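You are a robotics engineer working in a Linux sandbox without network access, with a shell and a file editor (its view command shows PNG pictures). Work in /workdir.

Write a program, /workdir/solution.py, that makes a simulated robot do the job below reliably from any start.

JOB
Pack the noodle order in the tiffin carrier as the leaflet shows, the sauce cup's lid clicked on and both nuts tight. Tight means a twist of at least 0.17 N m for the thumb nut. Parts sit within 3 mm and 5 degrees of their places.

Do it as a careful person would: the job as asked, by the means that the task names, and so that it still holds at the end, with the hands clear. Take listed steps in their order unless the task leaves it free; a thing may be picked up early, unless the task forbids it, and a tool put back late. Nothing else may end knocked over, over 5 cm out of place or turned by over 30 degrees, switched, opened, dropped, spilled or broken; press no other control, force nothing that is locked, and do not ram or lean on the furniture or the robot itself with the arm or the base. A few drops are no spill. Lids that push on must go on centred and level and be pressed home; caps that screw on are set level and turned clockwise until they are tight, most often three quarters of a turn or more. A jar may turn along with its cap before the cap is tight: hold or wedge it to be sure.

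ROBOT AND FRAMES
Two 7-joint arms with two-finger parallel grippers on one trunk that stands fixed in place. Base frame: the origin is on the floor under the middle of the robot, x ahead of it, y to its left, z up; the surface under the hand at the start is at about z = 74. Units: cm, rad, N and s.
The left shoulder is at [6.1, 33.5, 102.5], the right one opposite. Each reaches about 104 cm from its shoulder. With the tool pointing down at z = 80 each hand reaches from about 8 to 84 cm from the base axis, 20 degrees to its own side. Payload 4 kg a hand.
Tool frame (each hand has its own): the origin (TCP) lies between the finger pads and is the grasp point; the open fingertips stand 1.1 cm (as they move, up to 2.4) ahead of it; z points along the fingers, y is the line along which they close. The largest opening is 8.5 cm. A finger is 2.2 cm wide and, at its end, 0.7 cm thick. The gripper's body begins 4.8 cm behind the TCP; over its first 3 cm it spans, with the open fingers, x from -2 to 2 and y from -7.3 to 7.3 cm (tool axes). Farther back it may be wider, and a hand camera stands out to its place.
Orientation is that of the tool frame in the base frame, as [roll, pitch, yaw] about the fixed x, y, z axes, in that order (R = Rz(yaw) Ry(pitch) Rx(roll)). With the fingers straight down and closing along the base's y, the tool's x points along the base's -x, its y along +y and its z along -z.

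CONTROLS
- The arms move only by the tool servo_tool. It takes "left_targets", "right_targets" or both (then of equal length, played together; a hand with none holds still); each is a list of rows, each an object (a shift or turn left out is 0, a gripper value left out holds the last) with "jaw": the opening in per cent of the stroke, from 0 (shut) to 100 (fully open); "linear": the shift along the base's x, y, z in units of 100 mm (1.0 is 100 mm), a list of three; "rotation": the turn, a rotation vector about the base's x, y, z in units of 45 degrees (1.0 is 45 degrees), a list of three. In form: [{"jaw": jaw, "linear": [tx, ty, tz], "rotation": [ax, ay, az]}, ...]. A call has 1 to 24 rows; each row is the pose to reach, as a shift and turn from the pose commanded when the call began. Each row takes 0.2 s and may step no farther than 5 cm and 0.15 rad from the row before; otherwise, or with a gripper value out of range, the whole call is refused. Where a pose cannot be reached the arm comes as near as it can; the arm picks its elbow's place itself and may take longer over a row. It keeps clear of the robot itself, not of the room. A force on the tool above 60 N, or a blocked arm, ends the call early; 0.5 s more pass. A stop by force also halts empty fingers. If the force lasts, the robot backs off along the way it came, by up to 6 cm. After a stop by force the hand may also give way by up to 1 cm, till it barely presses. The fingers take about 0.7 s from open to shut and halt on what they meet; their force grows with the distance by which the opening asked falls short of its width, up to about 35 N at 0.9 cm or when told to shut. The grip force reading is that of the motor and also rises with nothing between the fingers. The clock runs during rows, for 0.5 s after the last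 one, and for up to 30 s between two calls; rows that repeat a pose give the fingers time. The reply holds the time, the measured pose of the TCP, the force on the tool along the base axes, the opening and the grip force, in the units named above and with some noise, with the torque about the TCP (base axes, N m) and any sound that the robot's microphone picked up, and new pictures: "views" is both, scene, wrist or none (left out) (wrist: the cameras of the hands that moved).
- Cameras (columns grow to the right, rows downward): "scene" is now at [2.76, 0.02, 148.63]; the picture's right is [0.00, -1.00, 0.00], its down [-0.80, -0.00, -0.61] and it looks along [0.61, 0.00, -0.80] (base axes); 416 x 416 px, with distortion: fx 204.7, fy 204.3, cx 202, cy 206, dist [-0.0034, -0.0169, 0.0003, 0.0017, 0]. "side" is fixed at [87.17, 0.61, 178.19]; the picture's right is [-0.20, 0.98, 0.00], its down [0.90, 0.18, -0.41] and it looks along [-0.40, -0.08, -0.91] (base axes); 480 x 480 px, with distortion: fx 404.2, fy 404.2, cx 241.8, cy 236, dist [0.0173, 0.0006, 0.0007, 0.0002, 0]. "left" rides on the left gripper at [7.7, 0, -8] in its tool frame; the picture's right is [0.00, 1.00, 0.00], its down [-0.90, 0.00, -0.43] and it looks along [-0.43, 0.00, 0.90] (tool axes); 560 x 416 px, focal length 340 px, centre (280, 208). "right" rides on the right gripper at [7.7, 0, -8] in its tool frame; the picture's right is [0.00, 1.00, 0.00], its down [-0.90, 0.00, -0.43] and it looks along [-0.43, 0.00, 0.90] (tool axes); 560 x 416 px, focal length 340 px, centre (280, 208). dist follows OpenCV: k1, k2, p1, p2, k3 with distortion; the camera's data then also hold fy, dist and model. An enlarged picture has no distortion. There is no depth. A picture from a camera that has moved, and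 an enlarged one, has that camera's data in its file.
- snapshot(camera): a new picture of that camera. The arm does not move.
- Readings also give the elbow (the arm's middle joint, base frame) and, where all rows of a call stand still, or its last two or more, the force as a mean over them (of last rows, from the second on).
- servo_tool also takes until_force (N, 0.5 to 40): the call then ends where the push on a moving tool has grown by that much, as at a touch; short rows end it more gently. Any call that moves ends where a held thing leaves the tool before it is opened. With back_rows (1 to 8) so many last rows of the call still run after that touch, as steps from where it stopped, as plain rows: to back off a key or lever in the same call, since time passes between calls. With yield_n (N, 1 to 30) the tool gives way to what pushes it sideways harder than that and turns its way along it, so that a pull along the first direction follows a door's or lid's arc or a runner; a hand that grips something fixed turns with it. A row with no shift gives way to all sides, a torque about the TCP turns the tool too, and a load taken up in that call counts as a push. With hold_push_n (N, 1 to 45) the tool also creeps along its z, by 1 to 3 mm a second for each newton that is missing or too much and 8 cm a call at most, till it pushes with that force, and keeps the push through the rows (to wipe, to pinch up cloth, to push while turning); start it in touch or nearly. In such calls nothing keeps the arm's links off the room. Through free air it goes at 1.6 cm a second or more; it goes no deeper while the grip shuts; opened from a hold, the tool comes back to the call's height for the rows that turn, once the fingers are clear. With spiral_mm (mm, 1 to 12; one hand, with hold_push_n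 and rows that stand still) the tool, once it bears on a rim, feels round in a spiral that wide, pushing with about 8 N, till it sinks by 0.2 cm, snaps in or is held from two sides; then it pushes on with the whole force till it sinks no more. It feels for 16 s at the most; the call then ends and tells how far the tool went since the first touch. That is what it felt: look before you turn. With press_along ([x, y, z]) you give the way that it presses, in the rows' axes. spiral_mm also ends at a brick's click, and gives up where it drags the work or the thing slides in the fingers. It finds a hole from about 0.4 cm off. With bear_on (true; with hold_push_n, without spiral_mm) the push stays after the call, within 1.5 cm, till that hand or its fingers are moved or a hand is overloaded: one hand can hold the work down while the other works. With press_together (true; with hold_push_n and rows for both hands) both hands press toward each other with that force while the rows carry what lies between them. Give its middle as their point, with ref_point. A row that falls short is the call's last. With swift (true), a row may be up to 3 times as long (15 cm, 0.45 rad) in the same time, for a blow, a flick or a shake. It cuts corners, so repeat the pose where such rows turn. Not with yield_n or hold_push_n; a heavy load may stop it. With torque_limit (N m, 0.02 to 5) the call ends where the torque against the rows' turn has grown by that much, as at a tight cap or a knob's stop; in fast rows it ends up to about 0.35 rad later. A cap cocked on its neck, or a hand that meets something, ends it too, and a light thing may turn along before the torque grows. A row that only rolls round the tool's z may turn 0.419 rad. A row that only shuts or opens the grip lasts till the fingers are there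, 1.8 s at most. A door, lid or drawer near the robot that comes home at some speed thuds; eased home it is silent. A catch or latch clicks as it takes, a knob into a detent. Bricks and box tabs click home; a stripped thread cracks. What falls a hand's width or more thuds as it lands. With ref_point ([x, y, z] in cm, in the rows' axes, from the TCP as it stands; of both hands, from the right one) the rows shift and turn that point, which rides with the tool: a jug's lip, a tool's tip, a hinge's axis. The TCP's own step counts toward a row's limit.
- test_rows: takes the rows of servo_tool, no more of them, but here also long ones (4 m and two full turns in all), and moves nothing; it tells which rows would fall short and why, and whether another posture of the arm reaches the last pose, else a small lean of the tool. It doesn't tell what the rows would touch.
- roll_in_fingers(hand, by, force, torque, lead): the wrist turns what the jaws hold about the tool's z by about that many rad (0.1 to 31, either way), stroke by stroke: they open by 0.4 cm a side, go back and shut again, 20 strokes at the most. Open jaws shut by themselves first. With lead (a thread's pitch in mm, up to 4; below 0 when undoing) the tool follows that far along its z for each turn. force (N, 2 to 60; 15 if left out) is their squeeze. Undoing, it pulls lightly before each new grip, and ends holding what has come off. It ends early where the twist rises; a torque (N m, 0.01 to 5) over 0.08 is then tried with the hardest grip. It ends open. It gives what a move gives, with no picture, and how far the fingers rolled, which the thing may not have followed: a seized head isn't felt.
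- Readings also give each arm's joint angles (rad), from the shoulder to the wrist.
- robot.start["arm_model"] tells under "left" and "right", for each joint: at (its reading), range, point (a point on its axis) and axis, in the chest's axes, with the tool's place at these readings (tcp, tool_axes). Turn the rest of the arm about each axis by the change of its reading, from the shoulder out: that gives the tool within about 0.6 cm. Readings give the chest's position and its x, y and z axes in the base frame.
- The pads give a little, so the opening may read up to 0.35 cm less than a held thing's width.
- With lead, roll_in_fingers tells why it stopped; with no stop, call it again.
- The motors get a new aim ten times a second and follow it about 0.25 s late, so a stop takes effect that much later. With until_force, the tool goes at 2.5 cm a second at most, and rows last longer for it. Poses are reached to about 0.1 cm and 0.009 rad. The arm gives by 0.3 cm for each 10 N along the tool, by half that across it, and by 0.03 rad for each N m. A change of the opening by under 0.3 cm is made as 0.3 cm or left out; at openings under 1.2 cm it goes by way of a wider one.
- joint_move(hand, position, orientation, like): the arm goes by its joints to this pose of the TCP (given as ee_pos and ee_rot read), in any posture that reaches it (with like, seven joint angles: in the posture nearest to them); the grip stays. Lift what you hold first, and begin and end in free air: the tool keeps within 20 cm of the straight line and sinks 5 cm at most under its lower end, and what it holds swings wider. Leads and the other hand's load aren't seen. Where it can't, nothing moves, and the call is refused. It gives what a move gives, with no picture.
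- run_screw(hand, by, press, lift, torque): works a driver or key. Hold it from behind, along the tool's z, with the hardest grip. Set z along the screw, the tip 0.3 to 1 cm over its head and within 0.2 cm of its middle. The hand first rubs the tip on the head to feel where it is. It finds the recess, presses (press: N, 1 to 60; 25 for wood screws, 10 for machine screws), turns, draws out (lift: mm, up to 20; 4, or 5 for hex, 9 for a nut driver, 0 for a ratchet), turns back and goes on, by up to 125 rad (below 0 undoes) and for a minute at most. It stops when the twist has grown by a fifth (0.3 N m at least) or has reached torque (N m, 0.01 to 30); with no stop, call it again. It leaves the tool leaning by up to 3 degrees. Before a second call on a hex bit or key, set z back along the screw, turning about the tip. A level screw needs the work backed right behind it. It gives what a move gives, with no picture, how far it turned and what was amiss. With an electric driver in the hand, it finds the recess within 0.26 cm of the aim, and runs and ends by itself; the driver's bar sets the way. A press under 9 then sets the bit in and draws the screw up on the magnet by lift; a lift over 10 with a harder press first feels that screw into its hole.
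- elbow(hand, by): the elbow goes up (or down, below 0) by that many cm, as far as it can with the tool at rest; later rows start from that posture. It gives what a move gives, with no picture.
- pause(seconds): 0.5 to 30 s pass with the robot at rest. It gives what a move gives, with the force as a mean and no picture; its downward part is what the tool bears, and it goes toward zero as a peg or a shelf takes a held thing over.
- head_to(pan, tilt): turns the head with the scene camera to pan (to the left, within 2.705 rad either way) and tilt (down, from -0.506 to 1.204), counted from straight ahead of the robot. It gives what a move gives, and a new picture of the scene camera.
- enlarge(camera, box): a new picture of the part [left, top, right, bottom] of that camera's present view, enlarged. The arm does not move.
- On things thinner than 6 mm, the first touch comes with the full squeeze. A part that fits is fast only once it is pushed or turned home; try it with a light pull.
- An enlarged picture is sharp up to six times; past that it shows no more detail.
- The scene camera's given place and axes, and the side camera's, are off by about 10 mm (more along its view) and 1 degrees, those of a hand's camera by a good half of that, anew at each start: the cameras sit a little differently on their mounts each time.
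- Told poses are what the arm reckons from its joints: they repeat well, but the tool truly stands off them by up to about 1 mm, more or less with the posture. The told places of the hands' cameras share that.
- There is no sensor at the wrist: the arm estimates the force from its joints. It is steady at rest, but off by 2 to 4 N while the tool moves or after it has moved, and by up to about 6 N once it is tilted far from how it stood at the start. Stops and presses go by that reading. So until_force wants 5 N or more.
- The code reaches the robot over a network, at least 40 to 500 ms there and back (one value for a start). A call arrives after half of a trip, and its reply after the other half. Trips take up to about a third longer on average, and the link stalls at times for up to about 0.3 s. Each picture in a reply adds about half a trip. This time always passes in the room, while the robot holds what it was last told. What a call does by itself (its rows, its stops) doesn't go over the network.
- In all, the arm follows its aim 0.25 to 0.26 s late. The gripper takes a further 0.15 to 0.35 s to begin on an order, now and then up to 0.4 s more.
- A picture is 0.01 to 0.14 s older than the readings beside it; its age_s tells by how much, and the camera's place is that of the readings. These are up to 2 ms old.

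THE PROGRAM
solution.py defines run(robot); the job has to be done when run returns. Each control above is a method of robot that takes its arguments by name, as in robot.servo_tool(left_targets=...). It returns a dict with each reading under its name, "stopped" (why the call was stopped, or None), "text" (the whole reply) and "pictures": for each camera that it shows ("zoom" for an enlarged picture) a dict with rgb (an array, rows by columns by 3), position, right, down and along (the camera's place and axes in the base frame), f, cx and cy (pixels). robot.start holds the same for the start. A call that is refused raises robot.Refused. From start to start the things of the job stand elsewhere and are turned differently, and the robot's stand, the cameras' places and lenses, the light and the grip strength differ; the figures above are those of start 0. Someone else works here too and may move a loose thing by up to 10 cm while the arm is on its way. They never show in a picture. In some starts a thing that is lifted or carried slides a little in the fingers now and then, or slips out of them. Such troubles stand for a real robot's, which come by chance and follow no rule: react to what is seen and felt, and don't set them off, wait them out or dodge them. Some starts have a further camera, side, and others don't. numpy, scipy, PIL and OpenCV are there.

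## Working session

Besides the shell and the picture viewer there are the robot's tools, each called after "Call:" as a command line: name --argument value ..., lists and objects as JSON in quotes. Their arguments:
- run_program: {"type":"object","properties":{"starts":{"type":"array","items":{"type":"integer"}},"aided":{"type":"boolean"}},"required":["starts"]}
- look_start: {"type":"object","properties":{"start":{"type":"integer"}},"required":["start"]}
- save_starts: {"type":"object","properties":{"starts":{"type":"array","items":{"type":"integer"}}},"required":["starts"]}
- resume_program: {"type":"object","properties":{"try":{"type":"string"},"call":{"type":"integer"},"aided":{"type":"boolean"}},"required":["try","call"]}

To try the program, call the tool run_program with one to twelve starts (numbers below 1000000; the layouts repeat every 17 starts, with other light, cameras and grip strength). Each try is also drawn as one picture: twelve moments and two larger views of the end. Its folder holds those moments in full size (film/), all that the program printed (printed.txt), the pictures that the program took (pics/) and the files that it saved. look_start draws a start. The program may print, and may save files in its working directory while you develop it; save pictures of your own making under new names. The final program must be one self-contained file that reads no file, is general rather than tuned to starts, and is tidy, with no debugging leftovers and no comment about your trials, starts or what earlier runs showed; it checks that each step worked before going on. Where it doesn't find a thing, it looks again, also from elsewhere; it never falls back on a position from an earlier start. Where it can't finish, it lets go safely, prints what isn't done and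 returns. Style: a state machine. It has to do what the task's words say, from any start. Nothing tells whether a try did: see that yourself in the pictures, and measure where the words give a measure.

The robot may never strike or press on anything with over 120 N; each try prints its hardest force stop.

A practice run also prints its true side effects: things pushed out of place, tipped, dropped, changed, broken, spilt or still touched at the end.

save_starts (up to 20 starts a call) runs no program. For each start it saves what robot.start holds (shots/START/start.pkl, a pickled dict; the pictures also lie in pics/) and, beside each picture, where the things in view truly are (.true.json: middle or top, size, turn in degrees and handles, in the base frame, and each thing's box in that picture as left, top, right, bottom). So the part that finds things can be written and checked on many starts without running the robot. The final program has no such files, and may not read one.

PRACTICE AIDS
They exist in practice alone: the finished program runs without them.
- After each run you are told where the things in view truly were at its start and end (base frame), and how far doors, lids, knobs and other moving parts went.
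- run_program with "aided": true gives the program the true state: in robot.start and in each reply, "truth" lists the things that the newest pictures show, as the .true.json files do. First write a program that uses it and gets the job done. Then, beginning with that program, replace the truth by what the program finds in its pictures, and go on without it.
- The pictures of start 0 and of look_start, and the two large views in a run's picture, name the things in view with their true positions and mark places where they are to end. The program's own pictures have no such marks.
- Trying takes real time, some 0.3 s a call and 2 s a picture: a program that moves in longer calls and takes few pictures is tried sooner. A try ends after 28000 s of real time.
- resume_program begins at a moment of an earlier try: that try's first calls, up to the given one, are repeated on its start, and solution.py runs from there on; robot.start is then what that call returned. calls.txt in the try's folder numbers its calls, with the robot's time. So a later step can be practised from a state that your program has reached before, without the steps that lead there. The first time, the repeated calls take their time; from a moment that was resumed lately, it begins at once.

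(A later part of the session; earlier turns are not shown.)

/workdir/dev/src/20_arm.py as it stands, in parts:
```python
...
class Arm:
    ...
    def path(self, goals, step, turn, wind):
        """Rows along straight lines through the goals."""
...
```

Call:
run_program --starts '[1,10]' --aided true

```text
start 1: the program ran to its end; ended at 98 s after 66 calls; force stops 0; side effects: none; picture: runs/010_start1/film.png
truly, at the start (base frame, cm): tiffin frame middle [61.9, -5.2, 83.6], turned -93.0 degrees; green tin middle [43.9, 29.0, 76.6], turned -113.0 degrees; yellow tin middle [60.0, -25.6, 76.6], turned -78.0 degrees; red tin middle [62.5, 15.4, 76.6], turned -64.0 degrees; meatball skewer middle [37.1, 12.1, 75.3], turned -79.0 degrees; noodle nest middle [51.1, -5.8, 75.9], turned -116.0 degrees; chilli sauce cup middle [52.0, -41.4, 75.4], turned -110.0 degrees; tiffin lid middle [44.4, -24.6, 75.2], turned 158.0 degrees; carrying handle middle [65.4, 33.6, 77.5], turned 31.0 degrees; cup lid middle [75.4, -33.5, 74.5], turned 173.0 degrees; thumb nut middle [76.4, -41.6, 74.7], turned 109.0 degrees; thumb nut middle [67.8, -37.7, 74.7], turned -28.0 degrees; serving board middle [45.8, 0.5, 74.4], turned -94.0 degrees
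truly, at the end (base frame, cm): tiffin frame middle [61.9, -5.2, 83.6], turned -93.0 degrees; green tin middle [43.9, 29.0, 76.6], turned -113.0 degrees; yellow tin middle [60.0, -25.6, 76.6], turned -78.0 degrees; red tin middle [62.5, 15.4, 76.6], turned -64.0 degrees; meatball skewer middle [37.1, 12.1, 75.3], turned -79.0 degrees; noodle nest middle [51.1, -5.8, 75.9], turned -116.0 degrees; chilli sauce cup middle [52.0, -41.4, 75.4], turned -110.0 degrees; tiffin lid middle [44.4, -24.6, 75.2], turned 158.0 degrees; carrying handle middle [65.4, 33.6, 77.5], turned 31.0 degrees; cup lid middle [75.4, -33.5, 74.5], turned 173.0 degrees; thumb nut middle [76.4, -41.6, 74.7], turned 109.0 degrees; thumb nut middle [67.8, -37.7, 74.7], turned -28.0 degrees; serving board middle [45.8, 0.5, 74.4], turned -94.0 degrees

start 10: the program ran to its end; ended at 78 s after 52 calls; force stops 0; side effects: none; picture: runs/010_start10/film.png
truly, at the start (base frame, cm): tiffin frame middle [68.0, -3.7, 83.6], turned -106.0 degrees; green tin middle [49.9, 19.3, 76.6], turned -89.0 degrees; yellow tin middle [67.3, -24.4, 76.6], turned -87.0 degrees; red tin middle [68.7, 17.4, 76.6], turned -103.0 degrees; meatball skewer middle [44.4, 4.3, 76.1], turned 41.0 degrees; noodle nest middle [48.4, -10.4, 76.2], turned 81.0 degrees; chilli sauce cup middle [45.3, -42.8, 75.4], turned -47.0 degrees; tiffin lid middle [52.4, -22.1, 75.2], turned -79.0 degrees; carrying handle middle [53.6, 32.7, 77.5], turned 18.0 degrees; cup lid middle [63.6, -41.6, 74.5], turned 50.0 degrees; thumb nut middle [83.1, -39.4, 74.7], turned -165.0 degrees; thumb nut middle [56.6, -31.7, 74.7], turned 168.0 degrees; serving board middle [47.9, -1.5, 74.4], turned -90.0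 degrees
truly, at the end (base frame, cm): tiffin frame middle [68.0, -3.7, 83.6], turned -106.0 degrees; green tin middle [49.9, 19.3, 76.6], turned -89.0 degrees; yellow tin middle [67.3, -24.4, 76.6], turned -87.0 degrees; red tin middle [68.7, 17.4, 76.6], turned -103.0 degrees; meatball skewer middle [44.4, 4.3, 76.1], turned 41.0 degrees; noodle nest middle [48.4, -10.4, 76.2], turned 81.0 degrees; chilli sauce cup middle [45.3, -42.8, 75.4], turned -47.0 degrees; tiffin lid middle [52.4, -22.1, 75.2], turned -79.0 degrees; carrying handle middle [53.6, 32.7, 77.5], turned 18.0 degrees; cup lid middle [63.6, -41.6, 74.5], turned 50.0 degrees; thumb nut middle [83.1, -39.4, 74.7], turned -165.0 degrees; thumb nut middle [56.6, -31.7, 74.7], turned 168.0 degrees; handle board middle [33.7, -69.3, 81.3], turned -90.0 degrees; tomato sauce bottle middle [18.0, -61.3, 81.0], turned -90.0 degrees; table number middle [28.7, -69.3, 79.3], turned -90.0 degrees; slotted stand middle [31.5, -69.3, 76.0], turned -90.0 degrees
```

```bash
cd /workdir && ls && ls dev dev/src runs && cat dev/build.py
```

```text
dev
pics
runs
shots
solution.py
start0
dev:
G.pkl
G2.pkl
G_cam.pkl
G_ee.pkl
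G_eepos.pkl
base.py
build.py
g1.py
g2.py
g3.py
g4.py
g5.py
kin.py
leaf.py
mont.py
off.py
src
t_cal.py
tab.py

dev/src:
05_debug.py
10_math.py
20_arm.py
30_view.py

runs:
002_start1
003_start0
004_start0
005_start0
006_start0
007_start0
008_start0
009_start1
009_start10
009_start11
009_start4
010_start1
010_start10
import sys,glob,re
# build.py [final] [test.py]
final='final' in sys.argv
extra=[a for a in sys.argv[1:] if a.endswith('.py')]
s=''.join(open(f).read() for f in sorted(glob.glob('/workdir/dev/src/*.py'))+extra)
if final:
    s='\n'.join(l for l in s.split('\n') if not l.rstrip().endswith('#D'))
    s=re.sub(r'\n{4,}','\n\n\n',s).strip('\n')+'\n'
open('/workdir/solution.py','w').write(s)
compile(s,'solution.py','exec')
```

```bash
cd /workdir && cat dev/src/*.py && cat dev/t_cal.py
```

```text
import pickle, time as _time  #D
import numpy as _np  #D
_np.set_printoptions(precision=2, suppress=True, linewidth=170)  #D
_LOG = open('log.txt', 'w')  #D
_NOW = [0.0, 0]  #D
_PICS = []  #D
_TRUTH = {}  #D
def dbg(*a):  #D
    print('%4d %6.1f' % (_NOW[1], _NOW[0]), *a, file=_LOG); _LOG.flush()  #D
def _note(name, r):  #D
    _NOW[1] += 1  #D
    _NOW[0] = r.get('time', _NOW[0])  #D
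    if r.get('truth'): _TRUTH['now'] = r['truth']  #D
    return ' | '.join(l for l in r['text'].split('\n') if not (l.startswith(('time:', 'left_', 'right_', 'chest', 'head pan')) or 'joints allow' in l))  #D
def _keep(view, tag=''):  #D
    with open('views.pkl', 'ab') as f:  #D
        import cv2  #D
        pickle.dump(dict(call=_NOW[1], tag=tag, png=cv2.imencode('.png', view.rgb)[1], C=view.C, A=view.A, f=view.f, c=view.c, side=view.side, opening=view.opening,  #D
                         tool=None if view.tool is None else (view.tool.p, view.tool.R), truth=_TRUTH.get('now')), f)  #D
import itertools
import math

import cv2
import numpy as np
from scipy.spatial.transform import Rotation

# ---------------------------------------------------------------- poses

UP = np.array([0.0, 0.0, 1.0])
DOWN = np.diag([-1.0, 1.0, -1.0])      # tool axes with the fingers down, at yaw 0
TURN = 2 * math.pi
rad = math.radians


def vec(*values):
    return np.array(values, float)


def norm(v):
    return float(np.linalg.norm(v))


def unit(v):
    return v / np.maximum(np.linalg.norm(v, axis=-1, keepdims=True), 1e-9)


def wrap(angle, period=TURN):
    return (angle + period / 2) % period - period / 2


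def heading(angle):
    return vec(math.cos(angle), math.sin(angle), 0)


def bearing(v):
    return math.atan2(v[1], v[0])


def turned(rotvec):
    return cv2.Rodrigues(np.array(rotvec, float))[0]


def rotvec_of(R):
    return Rotation.from_matrix(R).as_rotvec()


def rz(angle):
    return turned([0, 0, angle])


def lean_between(a, b):
    """The shortest turn, as a rotation vector, that takes direction a to b."""
    axis = np.cross(a, b)
    return unit(axis) * math.atan2(norm(axis), float(a @ b))


class Pose:
    """A rigid placement: origin p and axes R (columns)."""

    def __init__(self, p, R=None):
        self.p = np.array(p, float)
        self.R = np.eye(3) if R is None else R

    def __matmul__(self, other):
        return Pose(self.p + self.R @ other.p, self.R @ other.R)

    def __call__(self, points):
        return np.asarray(points, float) @ self.R.T + self.p

    def inv(self):
        return Pose(-self.R.T @ self.p, self.R.T)

    def moved(self, shift):
        return Pose(self.p + shift, self.R)

    def up(self, height):
        return self.moved(height * UP)

    def at_height(self, z):
        return self.up(z - self.p[2])

    @property
    def yaw(self):
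        return bearing(self.R[:, 0])

    @property
    def tilt(self):
        return math.acos(min(1.0, max(-1.0, self.R[2, 2])))

    def __repr__(self):  #D
        return '<%.2f %.2f %.2f yaw %.1f tilt %.1f>' % (*self.p, math.degrees(self.yaw), math.degrees(self.tilt))  #D


def upright(p, yaw=0.0):
    return Pose(p, rz(yaw))


def tool_pose(p, yaw, lean=(0, 0, 0)):
    return Pose(p, turned(lean) @ rz(yaw) @ DOWN)


def yaw_and_lean(pose):
    """Splits a tool pose into a turn about the vertical and a lean off it."""
    lean = lean_between(-UP, pose.R[:, 2])
    return bearing((turned(-lean) @ pose.R @ DOWN)[:, 0]), lean


class Setback(Exception):
    """A step did not go as planned and has to be begun anew."""


class GiveUp(Exception):
    """The job cannot be finished."""


# ---------------------------------------------------------------- the arms

WRIST = 30.95            # from the wrist's centre to the TCP
UPPER_ARM, FOREARM = 42.08, 31.43
STROKE = 8.52
CAMERA = Pose([7.69, 0, -8.0], np.array([[0, -0.9027, -0.4302], [1, 0, 0], [0, -0.4302, 0.9027]]))
PICTURE = (560, 416)
FOCAL = 340.1


def tips_ahead(opening):
    """How far the fingertips stand ahead of the TCP."""
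    return float(np.interp(opening, [0, 1.7, 4.3, 6.5, STROKE], [2.44, 2.44, 2.22, 1.78, 1.1]))


class Arm:
    """One arm with its gripper and hand camera."""

    def __init__(self, robot, side):
        self.robot, self.side = robot, side
        self.sign = 1 if side == 'left' else -1
        self.shoulder = vec(*robot.start['chest position']) + vec(*robot.start['arm_model'][side]['point'][1])
        self.camera = CAMERA
        self.read(robot.start)

    def read(self, reply):
        def get(name):
            return reply[self.side + '_' + name]
        self.reply = reply
        self.pose = Pose(get('ee_pos'), Rotation.from_euler('xyz', get('ee_rot')).as_matrix())
        self.force = vec(*reply.get(self.side + '_mean force', get('wrist_force')))
        self.torque = vec(*get('torque'))
        self.opening = get('opening')
        self.joints = get('joint angles')
        self.elbow = vec(*get('elbow'))
        return reply

    def call(self, control, **arguments):
        try:
            reply = getattr(self.robot, control)(**arguments)
        except self.robot.Refused as refusal:
            dbg('REFUSED', control, refusal)  #D
            raise Setback('%s was refused: %s' % (control, refusal))
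        _x = _note(control, reply)  #D
        self.read(reply)
        _y, _l = yaw_and_lean(self.pose)  #D
        dbg(self.side[0], control[:5], self.pose.p, 'yaw %.1f' % math.degrees(_y), 'lean', np.degrees(_l[:2]), 'F', self.force, 'Tz %.2f' % self.torque[2], 'op', self.opening, 'q467 %.2f %.2f %.2f sw %.0f' % (self.joints[3], self.joints[5], self.joints[6], math.degrees(self.swivel())), reply['stopped'] or '', _x)  #D
        return reply

    # ---- what the arm can reach

    def wrist_of(self, pose):
        return pose.p - WRIST * pose.R[:, 2] - self.shoulder

    def wound_yaw(self, pose):
        """The tool's yaw, counted in the one turn that the last joint covers."""
        azimuth = bearing(self.wrist_of(pose))
        return azimuth + (yaw_and_lean(pose)[0] - azimuth) % TURN

    def margin(self, pose):
        """Room left at this pose before a joint's end, in cm of reach (10 degrees count as 2 cm)."""
        wrist = self.wrist_of(pose)
        distance = norm(wrist)
        spare = 72.9 - distance
        if spare < 0 or distance < 30:
            return min(spare, distance - 30)
        bend = math.acos((distance ** 2 + FOREARM ** 2 - UPPER_ARM ** 2) / (2 * distance * FOREARM))
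        elevation = math.asin(wrist[2] / distance) - bend
        forearm = heading(bearing(wrist)) * math.cos(elevation) + UP * math.sin(elevation)
        pitch_room = 2.0 - math.acos(float(forearm @ pose.R[:, 2]))
        roll_room = math.pi - 0.25 - abs(self.wound_yaw(pose) - bearing(wrist) - math.pi)
        return min(spare, 11.5 * pitch_room, 11.5 * roll_room)

    def swivel(self):
        """How far the elbow has swung aside from straight up."""
        axis = unit(self.wrist_of(self.pose))
        elbow = self.elbow - self.shoulder
        top = unit(UP - axis * axis[2])
        return math.atan2(elbow @ np.cross(axis, top), elbow @ top)

    def raise_elbow(self):
        axis = unit(self.wrist_of(self.pose))
        elbow = self.elbow - self.shoulder
        radius = norm(elbow - axis * (elbow @ axis))
        sunk = radius * (1 - math.cos(self.swivel()))
        if sunk > 1.5:
            self.call('elbow', hand=self.side, by=sunk)

    # ---- moves

    def yaw_now(self):
        guess = bearing(self.wrist_of(self.pose)) + math.pi - self.sign * self.joints[6]
        return guess + wrap(yaw_and_lean(self.pose)[0] - guess)

    def play(self, poses, jaw=None, **options):
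        """One call that runs through these poses."""
        rows = [{'linear': list((q.p - self.pose.p) / 10),
                 'rotation': list(rotvec_of(q.R @ self.pose.R.T) / (math.pi / 4))} for q in poses]
        if jaw is not None:
            rows[0]['jaw'] = min(100.0, max(0.0, 100 * jaw / STROKE))
        return self.call('servo_tool', **{self.side + '_targets': rows}, **options)

    def path(self, goals, step, turn, wind):
        """Rows along straight lines through the goals."""
        rows, p = [], self.pose.p
        yaw, lean = self.yaw_now(), yaw_and_lean(self.pose)[1]
        for goal in goals:
            goal_yaw, goal_lean = yaw_and_lean(goal)
            goal_yaw = yaw + wrap(goal_yaw - yaw)
            if wind and norm(goal.R - (rows[-1] if rows else self.pose).R) > 0.05:
                goal_yaw = self.wound_yaw(goal)
            angle = math.hypot(goal_yaw - yaw, norm(goal_lean - lean)) * 1.04
            count = max(1, math.ceil(max(norm(goal.p - p) / step, angle / turn)))
            for share in np.arange(1, count + 1) / count:
                rows.append(tool_pose(p + share * (goal.p - p), yaw + share * (goal_yaw - yaw),
                                      lean + share * (goal_lean - lean)))
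            p, yaw, lean = goal.p, goal_yaw, goal_lean
        return rows

    def move(self, *goals, step=4.0, turn=0.135, jaw=None, rest=0, wind=True):
        """Goes through free air; a stop or a shortfall is a setback."""
        rows = self.path(goals, step, turn, wind)
        rows += rows[-1:] * rest
        while rows:
            size = math.ceil(len(rows) / math.ceil(len(rows) / 24))
            part, rows = rows[:size], rows[size:]
            reply = self.play(part, jaw)
            jaw = None
            if reply['stopped']:
                raise Setback('the %s arm was stopped: %s' % (self.side, reply['stopped']))
            if norm(self.pose.p - part[-1].p) > 0.8 or norm(rotvec_of(self.pose.R @ part[-1].R.T)) > 0.05:
                raise Setback('the %s arm fell short' % self.side)

    def settle(self, goal, point=(0, 0, 0), within=0.03, angle=0.003):
        """Trims the pose until the given point of the tool stands where it should."""
        for _ in range(4):
            dbg('   settle', self.pose(point) - goal(point), rotvec_of(self.pose.R @ goal.R.T) * 1000)  #D
            if norm(self.pose(point) - goal(point)) < within and norm(rotvec_of(self.pose.R @ goal.R.T)) < angle:
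                return
            self.move(goal, step=1.0, rest=1, wind=False)

    def grip(self, opening, rest=3):
        self.play([self.pose] * rest, opening)
        return self.opening

    def still(self):
        """The force on the tool at rest."""
        self.call('pause', seconds=0.5)
        return self.force.copy()

    # ---- pictures

    def view_of(self, picture):
        view = View(picture, self.pose @ self.camera)
        view.tool, view.opening, view.side = self.pose, self.opening, self.side
        _keep(view)  #D
        return view

    def snapshot(self):
        reply = self.robot.snapshot(camera=self.side)
        _note('snapshot', reply)  #D
        return self.view_of(reply['pictures'][self.side])

    def pixels(self, points):
        q = (self.pose @ self.camera).inv()(points)
        return vec(*PICTURE) / 2 + FOCAL * q[..., :2] / np.maximum(q[..., 2:], 0.1)

    def enlarge(self, centre, width):
        width = min(max(width, PICTURE[0] / 6), PICTURE[0])
        half = vec(*PICTURE) * width / PICTURE[0] / 2
        centre = np.clip(centre, half, vec(*PICTURE) - half)
        reply = self.robot.enlarge(camera=self.side, box=[int(round(v)) for v in (*(centre - half), *(centre + half))])
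        _note('enlarge', reply)  #D
        return self.view_of(reply['pictures']['zoom'])

    def zoom(self, points, border=8):
        """An enlarged picture that just holds these points."""
        pixels = np.clip(self.pixels(points), 0, PICTURE)
        low, high = pixels.min(0) - border, pixels.max(0) + border
        return self.enlarge((low + high) / 2, max((high - low) * vec(1, PICTURE[0] / PICTURE[1])))


# ---------------------------------------------------------------- pictures

class View:
    """A picture with its pinhole camera."""

    def __init__(self, picture, camera=None):
        self.rgb = np.ascontiguousarray(picture['rgb'])
        self.f, self.c = picture['f'], vec(picture['cx'], picture['cy']) - 0.5
        if camera is None:
            camera = Pose(picture['position'], np.array([picture['right'], picture['down'], picture['along']]).T)
        self.C, self.A = camera.p, camera.R
        self.tool = self.opening = self.side = None
        self.log = cv2.GaussianBlur(np.log(self.rgb.astype(np.float32) + 25), (0, 0), 0.7)

    def project(self, points):
        q = (points - self.C) @ self.A
        return self.c + self.f * q[..., :2] / np.maximum(q[..., 2:], 0.1)

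def aim(c,d,R): return Pose(c-d*(R@CAMERA.R[:,2])-R@CAMERA.p,R)
def ori(yaw,pitch=0,roll=0): return rz(rad(yaw))@turned([0,-rad(pitch),0])@turned([rad(roll),0,0])@DOWN
def run(robot):
    T={t['name']:t for t in robot.start['truth']}
    arms={}
    for side,name,z in (('left','green tin',79),('right','tiffin lid',75)):
        A=arms[side]=Arm(robot,side)
        c=np.array(T[name]['centre']);c[2]=z
        A.move(Pose([c[0],c[1]+A.sign*8,102],ori(270 if A.yaw_now()>math.pi else 90)));A.raise_elbow()
        for yaw,pitch,roll,zz in ((70,0,0,96),(150,0,0,94),(240,0,0,96),(240,20,0,95),(120,10,15,97),(70,0,-15,94)):
            R=ori(yaw,pitch,roll); d=(zz+8-z)/0.9
            A.move(aim(c,d,R),rest=2); A.zoom([c+8*heading(a) for a in range(7)],0)
        g=Pose([48,30*A.sign,100],ori(90))
        A.move(g,rest=1);A.settle(g,within=0.01,angle=0.001)
        A.snapshot()
        A.enlarge(vec(130,326),220);A.enlarge(vec(430,326),220)
        A.grip(0,6);A.enlarge(vec(280,297),180)
        A.grip(8.6,6)
        A.move(Pose([40,45*A.sign,104],ori(90)))
    if abs(T['green tin']['centre'][0]-43.9)<0.01:
        L,R=arms['left'],arms['right']
        R.move(Pose([42,-26,110],ori(90,64.5)))
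        for yaw,j in ((180,8.6),(180,5.5),(180,2.6),(180,0),(90,2.6),(270,2.6)):
            L.move(Pose([42,12,103],ori(yaw)),jaw=j,rest=5);dbg('LEFT',L.pose.p,L.pose.R.round(4).tolist(),L.opening)
            R.read(L.reply);R.zoom([L.pose.p+vec(0,0,-4),L.pose.p+vec(0,0,24)],0)
```

```bash
cd /workdir && cat runs/010_start1/log.txt | cut -c1-220 | head -90; cat dev/off.py; ls runs/010_start1 runs/010_start1/pics
```

```text
   1    3.2 l servo [ 43.9   37.04 102.03] yaw 90.0 lean [-0.11  0.03] F [ 1.7 -0.1 -1. ] Tz 0.03 op 8.51 q467 1.71 1.23 1.62 sw -4  
   2    4.9 l servo [42.45 24.94 96.09] yaw 69.9 lean [ 0.1  -0.07] F [ 0.89 -2.42 -0.85] Tz -0.05 op 8.51 q467 1.85 1.03 1.58 sw -7  
   4    8.2 l servo [46.78 27.34 94.06] yaw 149.9 lean [-0.14 -0.05] F [ 0.34 -0.76 -0.6 ] Tz 0.07 op 8.51 q467 1.78 1.00 0.36 sw -2  
   6   11.8 l servo [46.02 32.74 96.05] yaw -119.8 lean [-0.23  0.17] F [ 1.31 -2.45 -1.3 ] Tz 0.03 op 8.51 q467 1.79 1.06 -0.95 sw 5  
   8   13.5 l servo [48.43 36.81 92.84] yaw -120.3 lean [-17.13   9.98] F [ 0.55 -2.23 -0.65] Tz -0.15 op 8.51 q467 1.55 1.32 -0.57 sw 7  
  10   17.9 l servo [51.79 24.66 95.34] yaw 121.5 lean [ 0.68 18.08] F [-1.04 -2.63 -1.27] Tz -0.08 op 8.51 q467 1.23 1.55 0.76 sw -10  
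  12   20.8 l servo [39.13 27.23 93.59] yaw 70.1 lean [ -5.1  -14.58] F [ 2.15 -2.31 -1.37] Tz 0.01 op 8.51 q467 2.24 0.57 1.80 sw -3  
  14   22.5 l servo [47.96 30.06 99.99] yaw 90.1 lean [0.11 0.09] F [-1.2 -1.8 -1.8] Tz -0.01 op 8.51 q467 1.63 1.20 1.36 sw -10  
  14   22.5    settle [-0.04  0.06 -0.01] [2.   1.59 1.8 ]
  15   23.4 l servo [ 48.01  29.97 100.01] yaw 90.1 lean [ 0.11 -0.02] F [-1.  -2.2 -1.9] Tz -0.11 op 8.51 q467 1.62 1.20 1.35 sw -10  
  15   23.4    settle [ 0.01 -0.03  0.01] [ 2.   -0.41  1.8 ]
  16   24.4 l servo [ 48.    29.98 100.02] yaw 89.6 lean [-0.4  -0.02] F [-0.6 -1.7 -2.2] Tz -0.08 op 8.51 q467 1.62 1.20 1.37 sw -10  
  16   24.4    settle [ 0.   -0.02  0.02] [-7.   -0.38 -7.2 ]
  17   25.3 l servo [47.99 30.02 99.98] yaw 90.1 lean [ 0.11 -0.02] F [-0.2 -1.9 -0.3] Tz 0.06 op 8.51 q467 1.62 1.20 1.36 sw -10  
  17   25.3    settle [-0.01  0.02 -0.02] [ 2.   -0.41  1.8 ]
  18   26.3 l servo [48.   30.01 99.99] yaw 90.1 lean [ 0.11 -0.02] F [-0.2 -1.9 -0.2] Tz 0.06 op 8.51 q467 1.62 1.20 1.36 sw -10  
  22   29.2 l servo [47.99 30.01 99.98] yaw 90.1 lean [ 0.11 -0.02] F [-0.17 -1.91 -0.37] Tz 0.04 op 0.0 q467 1.62 1.20 1.36 sw -10  
  24   32.0 l servo [47.99 30.01 99.98] yaw 90.1 lean [ 0.11 -0.02] F [-0.17 -1.93 -0.37] Tz 0.04 op 8.51 q467 1.62 1.20 1.36 sw -10  
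  25   33.6 l servo [ 39.91  45.   104.06] yaw 90.1 lean [-0.11  0.03] F [-1.3 -2.5 -1. ] Tz 0.12 op 8.51 q467 1.72 1.28 1.86 sw -4  
  26   36.8 r servo [ 44.41 -32.58 101.99] yaw -90.1 lean [-0.11  0.09] F [ 0.8  0.  -0.3] Tz 0.12 op 8.51 q467 1.68 1.28 1.21 sw 23  
  27   38.7 r elbow [ 44.41 -32.57 102.  ] yaw -89.9 lean [-0.11 -0.03] F [ 0.2 -2.1 -0.4] Tz 0.06 op 8.51 q467 1.69 1.23 1.43 sw 9  
  28   42.2 r servo [ 43.22 -31.41  98.7 ] yaw 158.8 lean [-0.13 -0.07] F [-1.3 -0.6 -0.3] Tz -0.14 op 8.51 q467 1.81 1.11 -0.46 sw 3  
  29   45.6 r servo [ 42.33 -30.35  96.1 ] yaw 69.8 lean [-0.03 -0.09] F [ 0.75 -0.39 -0.47] Tz -0.05 op 8.51 q467 1.89 1.02 -1.97 sw -1  
  31   48.9 r servo [ 48.89 -27.21  94.12] yaw 150.4 lean [-0.17  0.23] F [ 0.73 -0.09  0.23] Tz 0.02 op 8.51 q467 1.70 1.04 -0.74 sw 6  
  33   52.5 r servo [ 47.42 -19.32  96.08] yaw -120.4 lean [ 0.08 -0.09] F [ 1.77 -2.28 -1.68] Tz 0.02 op 8.51 q467 1.65 1.12 0.46 sw 17  
  35   54.2 r servo [ 50.59 -13.96  91.88] yaw -119.7 lean [-17.31  10.24] F [ 0.1  -1.39 -0.05] Tz 0.05 op 8.51 q467 1.22 1.54 0.28 sw 21  
  37   58.6 r servo [ 54.49 -30.64  94.89] yaw 121.4 lean [ 0.72 17.83] F [ 0.91 -0.73  0.16] Tz -0.15 op 8.51 q467 1.15 1.57 -1.06 sw 2  
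  39   61.5 r servo [ 37.92 -27.83  93.47] yaw 69.7 lean [ -5.24 -14.17] F [ 0.63 -0.63 -0.47] Tz 0.06 op 8.51 q467 2.26 0.64 -2.42 sw -0  
  41   63.4 r servo [ 48.   -30.01  99.94] yaw 90.0 lean [0.52 0.21] F [ 0.  -1.9 -0.5] Tz 0.16 op 8.51 q467 1.64 1.20 -1.60 sw -1  
  41   63.4    settle [ 0.   -0.01 -0.06] [ 9.    3.59 -0.19]
  42   64.3 r servo [ 48.04 -29.96 100.06] yaw 90.2 lean [-0.29 -0.21] F [ 0.1 -0.7 -0.2] Tz 0.17 op 8.51 q467 1.64 1.19 -1.61 sw -1  
  42   64.3    settle [0.04 0.04 0.06] [-4.99 -3.6   2.81]
  43   65.3 r servo [ 48.04 -29.95  99.94] yaw 90.2 lean [-0.29 -0.09] F [ 1.5 -0.8  0.6] Tz 0.20 op 8.51 q467 1.64 1.19 -1.61 sw -1  
  43   65.3    settle [ 0.04  0.05 -0.06] [-5.  -1.6  2.8]
  44   66.2 r servo [ 47.94 -30.07 100.05] yaw 89.7 lean [0.17 0.32] F [ 0.6 -1.5  0.3] Tz 0.02 op 8.51 q467 1.64 1.20 -1.61 sw -1  
  44   66.2    settle [-0.06 -0.07  0.05] [ 3.01  5.58 -5.2 ]
  45   67.2 r servo [ 48.04 -29.96  99.92] yaw 90.2 lean [ 0.17 -0.21] F [ 1.1  0.3 -0.1] Tz 0.03 op 8.51 q467 1.64 1.19 -1.60 sw -1  
  49   70.0 r servo [ 48.04 -29.96  99.94] yaw 90.2 lean [ 0.17 -0.21] F [ 1.15  0.29 -0.12] Tz 0.03 op 0.0 q467 1.64 1.19 -1.60 sw -1  
  51   72.9 r servo [ 48.04 -29.96  99.94] yaw 90.2 lean [ 0.17 -0.21] F [ 1.13  0.29 -0.12] Tz 0.03 op 8.51 q467 1.64 1.19 -1.60 sw -1  
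  52   74.6 r servo [ 39.98 -45.04 104.05] yaw 89.7 lean [0.   0.09] F [ 0.8 -0.1 -0.4] Tz 0.10 op 8.51 q467 1.73 1.28 -1.20 sw -2  
  53   77.0 r servo [ 41.96 -25.98 110.01] yaw 90.1 lean [64.29 -0.19] F [-0.7 -0.4  1.1] Tz 0.01 op 8.51 q467 1.80 1.74 -0.75 sw -3  
  54   81.1 l servo [ 42.14  11.93 102.92] yaw 179.8 lean [-0.21  0.23] F [ 0.26 -1.45 -0.84] Tz 0.07 op 8.51 q467 1.57 1.29 -0.64 sw -9  
  54   81.1 LEFT [ 42.14  11.93 102.92] [[1.0, -0.003, -0.004], [-0.003, -1.0, -0.0036], [-0.004, 0.0036, -1.0]] 8.51
  56   83.1 l servo [ 41.98  12.01 103.04] yaw -179.8 lean [ 0.02 -0.17] F [ 1.31 -1.26 -0.94] Tz -0.16 op 5.52 q467 1.57 1.28 -0.66 sw -9  
  56   83.1 LEFT [ 41.98  12.01 103.04] [[1.0, 0.004, 0.003], [0.004, -1.0, 0.0004], [0.003, -0.0004, -1.0]] 5.52
  58   84.9 l servo [ 41.98  12.01 103.04] yaw 179.7 lean [-0.02 -0.23] F [ 1.74 -1.16 -0.4 ] Tz -0.06 op 2.64 q467 1.57 1.28 -0.65 sw -9  
  58   84.9 LEFT [ 41.98  12.01 103.04] [[1.0, -0.005, 0.004], [-0.005, -1.0, -0.0004], [0.004, 0.0004, -1.0]] 2.64
  60   86.8 l servo [ 41.99  12.02 102.94] yaw -179.8 lean [-0.02  0.29] F [ 0.89 -1.53 -0.13] Tz 0.01 op 0.0 q467 1.57 1.29 -0.65 sw -9  
  60   86.8 LEFT [ 41.99  12.02 102.94] [[1.0, 0.003, -0.005], [0.003, -1.0, -0.0004], [-0.005, 0.0004, -1.0]] 0.0
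  62   91.1 l servo [ 42.06  12.05 103.01] yaw 89.9 lean [-0.   -0.09] F [ 0.77 -1.1  -1.2 ] Tz 0.05 op 2.59 q467 1.56 1.31 0.81 sw -17  
  62   91.1 LEFT [ 42.06  12.05 103.01] [[-0.0022, -1.0, 0.0016], [-1.0, 0.0022, -0.0], [0.0, -0.0016, -1.0]] 2.59
  64   94.7 l servo [ 41.99  11.93 103.03] yaw -162.0 lean [-0.02 -0.25] F [ 2.7 -1.1  1.3] Tz 0.09 op 2.59 q467 1.57 1.28 -0.95 sw -8  
  65   98.3 l servo [ 42.03  12.01 102.95] yaw -89.8 lean [-0.11  0.03] F [ 0.72 -1.37 -0.5 ] Tz -0.03 op 2.59 q467 1.58 1.28 -2.13 sw -3  
  65   98.3 LEFT [ 42.03  12.01 102.95] [[-0.0032, 1.0, -0.0006], [1.0, 0.0032, -0.002], [-0.002, -0.0006, -1.0]] 2.59
# offline geometry fit
import pickle,math,sys,numpy as np,cv2
from scipy.spatial.transform import Rotation as Rot
from scipy.optimize import least_squares
np.set_printoptions(precision=3,suppress=True,linewidth=160)
def unit(v): return v/np.linalg.norm(v,axis=-1,keepdims=True)
def rz(a): return Rot.from_rotvec([0,0,a]).as_matrix()
class View:
    def __init__(s,pic,side=None):
        s.rgb=pic['rgb'];s.side=side
        A=np.array([pic['right'],pic['down'],pic['along']]);u,_,vt=np.linalg.svd(A);s.A0=u@vt
        s.C0=np.array(pic['position'],float);s.f=pic['f'];s.c=np.array([pic['cx'],pic['cy']],float)
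        s.img=cv2.GaussianBlur(np.log(s.rgb.astype(np.float32)+25),(0,0),0.7)
        s.fix(np.zeros(6))
    def fix(s,e):
        s.C=s.C0+s.A0.T@e[:3];s.A=Rot.from_rotvec(e[3:6]).as_matrix()@s.A0
        s.k=1+(e[6] if len(e)>6 else 0)
    def project(s,P):
        q=(P-s.C)@s.A.T
        return s.c+s.k*s.f*q[:,:2]/q[:,2:]
def circle(c,r,n=48,rho=0,pol=0,a0=0,a1=2*math.pi):
    a=np.linspace(a0,a1,n,endpoint=False)+(a1-a0)/n/2
    P=np.array(c)+r*np.c_[np.cos(a),np.sin(a),0*a];T=np.c_[-np.sin(a),np.cos(a),0*a]
    return np.c_[P,T,np.full(n,rho),np.full(n,pol)]
def seg(a,b,n=8,rho=0,pol=0):
    a=np.array(a,float);b=np.array(b,float);t=(np.arange(n)[:,None]+.5)/n
    return np.c_[a+t*(b-a),np.tile(unit(b-a),(n,1)),np.full(n,rho),np.full(n,pol)]
def place(E,R,t,v):
    P=E[:,:3]@R.T+t;T=E[:,3:6]@R.T
    N=unit(np.cross(P-v.C,T))   # outward for ccw circles seen from above
    P=P+E[:,6:7]*N
    uv=v.project(P);n=unit(v.project(P+.01*N)-uv);tt=unit(v.project(P+.01*T)-uv)
    n=unit(n-(n*tt).sum(1,keepdims=True)*tt)
    return uv,n
def measure(v,uv,n,pol,rng):
    s=np.arange(-rng-1,rng+1.01,.5);t=np.c_[-n[:,1],n[:,0]];prof=0
    for k in (-1.5,0,1.5):
        X=uv[:,None]+k*t[:,None]+s[None,:,None]*n[:,None]-OFFS
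        prof=prof+cv2.remap(v.img,X[...,0].astype(np.float32),X[...,1].astype(np.float32),cv2.INTER_LINEAR,borderMode=cv2.BORDER_REPLICATE)/3
    g=prof[:,2:]-prof[:,:-2];s=s[1:-1];m=np.linalg.norm(g,axis=2)
    m=np.where(pol[:,None]*g.sum(2)<0,0,m)
    pk=(m[:,1:-1]>=m[:,:-2])&(m[:,1:-1]>m[:,2:])
    sc=np.where(pk,m[:,1:-1],0)*np.exp(-.5*(s[1:-1]/(rng*.7))**2)
    i=sc.argmax(1)+1;r=np.arange(len(i));a,b,c=m[r,i-1],m[r,i],m[r,i+1]
    d=s[i]+.5*.5*(a-c)/np.minimum(a-2*b+c,-1e-6)
    h,w=v.rgb.shape[:2]
    ok=(sc.max(1)>0.015)&(uv[:,0]>4)&(uv[:,1]>4)&(uv[:,0]<w-4)&(uv[:,1]<h-4)
    return d,b,ok
OFFS=0.5
def load(path):
    out=[]
    for r in pickle.load(open(path,'rb')):
        for c,p in r['pictures'].items():
            if c=='zoom' and 'arm' in r: v=View(p,r['arm'][0]);v.zoom=True;v.tool=r['arm'][1:3];v.opening=r['arm'][3]
            elif c in('left','right'): v=View(p,c);v.zoom=False;v.opening=r[c+'_opening'];v.tool=(np.array(r[c+'_ee_pos']),Rot.from_euler('xyz',r[c+'_ee_rot']).as_matrix())
            else: continue
            out.append(v)
    return out
def solve(G,free,jobs,ranges,verbose=True):
    # jobs: (view, fn(G,view)->(E,R,t))
    for rng in ranges:
        M=[]
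        for v,fn in jobs:
            v.fix(np.array([G[v.side[0]+str(i)] for i in range(7)]))
            E,R,t=fn(G,v);uv,n=place(E,R,t,v);d,m,ok=measure(v,uv,n,E[:,7],rng*(v.f/600)**.7+1)
            M.append((uv+d[:,None]*n,n,ok,np.minimum(m/.08,1)))
        def res(x):
            g=dict(G);g.update(zip(free,x));o=[]
            for (v,fn),(q,n,ok,w) in zip(jobs,M):
                v.fix(np.array([g[v.side[0]+str(i)] for i in range(7)]))
                E,R,t=fn(g,v);uv,_=place(E,R,t,v);o.append((((uv-q)*n).sum(1)*w)[ok])
            return np.concatenate(o+[0.01*(x-x0)])
        x0=np.array([G[k] for k in free],float)
        r=least_squares(res,x0,loss='cauchy',f_scale=max(.5,rng/5),max_nfev=8)
        G.update(zip(free,r.x))
        if verbose: print(rng,len(r.fun),'med',np.median(abs(r.fun)).round(3))
    return G
def draw(G,jobs,out,cols=3,sc=1):
    ims={}
    for v,fn in jobs:
        v.fix(np.array([G[v.side[0]+str(i)] for i in range(7)]))
        im=ims.setdefault(id(v),cv2.resize(v.rgb[...,::-1].copy(),None,fx=sc,fy=sc,interpolation=cv2.INTER_CUBIC))
        E,R,t=fn(G,v);uv,n=place(E,R,t,v)
        for p in uv:
            if abs(p).max()<2000: cv2.circle(im,tuple(((p*sc-.5)*16).astype(int)),12,(255,0,255),-1,cv2.LINE_AA,4)
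    ims=list(ims.values())
    while len(ims)%cols: ims.append(ims[0]*0)
    cv2.imwrite(out,np.vstack([np.hstack(ims[i:i+cols]) for i in range(0,len(ims),cols)]))
runs/010_start1:
calls.txt
film
film.png
log.txt
pics
printed.txt
solution.py
views.pkl

runs/010_start1/pics:
000_left.json
000_left.png
000_right.json
000_right.png
000_scene.json
000_scene.png
000_side.json
000_side.png
003_zoom.json
003_zoom.png
006_zoom.json
006_zoom.png
008_zoom.json
008_zoom.png
011_zoom.json
011_zoom.png
013_zoom.json
013_zoom.png
016_zoom.json
016_zoom.png
023_left.json
023_left.png
024_zoom.json
024_zoom.png
025_zoom.json
025_zoom.png
027_zoom.json
027_zoom.png
037_zoom.json
037_zoom.png
039_zoom.json
039_zoom.png
042_zoom.json
042_zoom.png
044_zoom.json
044_zoom.png
047_zoom.json
047_zoom.png
049_zoom.json
049_zoom.png
056_right.json
056_right.png
057_zoom.json
057_zoom.png
058_zoom.json
058_zoom.png
061_zoom.json
061_zoom.png
067_zoom.json
067_zoom.png
070_zoom.json
070_zoom.png
072_zoom.json
072_zoom.png
074_zoom.json
074_zoom.png
077_zoom.json
077_zoom.png
081_zoom.json
081_zoom.png
```

View /workdir/start0/pics/000_scene.png

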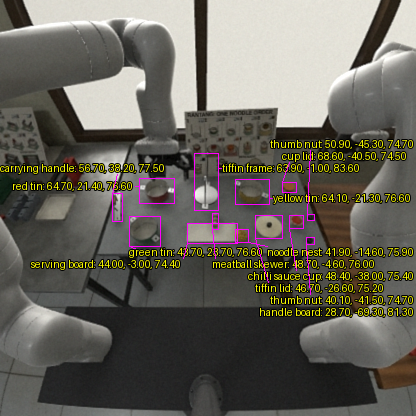

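View /workdir/start0/pics/000_side.png

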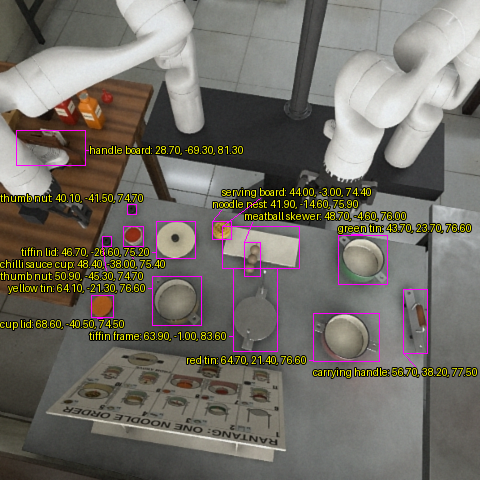

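```bash
cd /workdir && cat > dev/vw.py <<'EOF'
# helpers to load views.pkl
import pickle,cv2,numpy as np
def load(path):
    out=[]
    with open(path,'rb') as f:
        while True:
            try: d=pickle.load(f)
            except EOFError: break
            d['rgb']=cv2.imdecode(d['png'],1)
            out.append(d)
    return out
EOF
cat > dev/grip1.py <<'EOF'
import sys; sys.path.insert(0,'dev')
import vw,numpy as np,cv2,re
V=vw.load('runs/010_start1/views.pkl')
print(len(V),[(v['call'],round(v['f'])) for v in V])
L=[l for l in open('runs/010_start1/log.txt') if 'LEFT' in l]
ims=[]
for v,l in zip(V[-6:],L):
    p=np.array([float(x) for x in re.search(r'LEFT \[([^\]]*)\]',l).group(1).split()]);R=np.array(eval(re.search(r'\[\[.*\]\]',l).group(0)))
    # rectify on the plane through the tool axis facing the camera (-y)
    s=25
    u=np.arange(-13*s,13*s)/s;w=np.arange(-4*s,26*s)/s
    U,W=np.meshgrid(u,w[::-1])
    P=p+U[...,None]*np.array([1,0,0])+W[...,None]*np.array([0,0,1])
    q=(P-v['C'])@v['A'];uv=v['c']+v['f']*q[...,:2]/q[...,2:]
    im=cv2.remap(v['rgb'],uv[...,0].astype('f'),uv[...,1].astype('f'),cv2.INTER_CUBIC)
    im=(255*(im/255.)**.6).astype('uint8')[...,::-1].copy()
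    for k in range(-12,13,2):
        cv2.line(im,(int((k+13)*s),0),(int((k+13)*s),im.shape[0]),(0,200,255) if k else (0,0,255),1);cv2.putText(im,str(k),(int((k+13)*s),12),0,.4,(0,0,255))
    for k in range(-4,26,2):
        y=int((26-k)*s);cv2.line(im,(0,y),(im.shape[1],y),(0,200,255) if k else (0,0,255),1);cv2.putText(im,str(k),(0,y),0,.4,(0,0,255))
    ims.append(im);print(v['C'],p)
cv2.imwrite('pics/g_a.png',np.hstack([ims[0],ims[2]]));cv2.imwrite('pics/g_b.png',np.hstack([ims[4],ims[5]]))
EOF
python3 dev/grip1.py
```

```text
26 [(3, 832), (5, 757), (7, 794), (9, 948), (11, 901), (13, 784), (19, 340), (20, 863), (21, 863), (23, 1056), (30, 962), (32, 890), (34, 919), (36, 1127), (38, 1046), (40, 929), (46, 340), (47, 863), (48, 863), (50, 1056), (55, 718), (57, 722), (59, 718), (61, 722), (63, 722), (66, 719)]
[ 42.01887418 -36.54733022 106.53143485] [ 42.14  11.93 102.92]
[ 42.01887418 -36.53733022 106.53143485] [ 41.98  12.01 103.04]
[ 42.01887418 -36.52733022 106.53143485] [ 41.98  12.01 103.04]
[ 42.01887418 -36.52733022 106.53143485] [ 41.99  12.02 102.94]
[ 42.01887418 -36.52733022 106.53143485] [ 42.06  12.05 103.01]
[ 42.01887418 -36.52733022 106.53143485] [ 42.03  12.01 102.95]
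```

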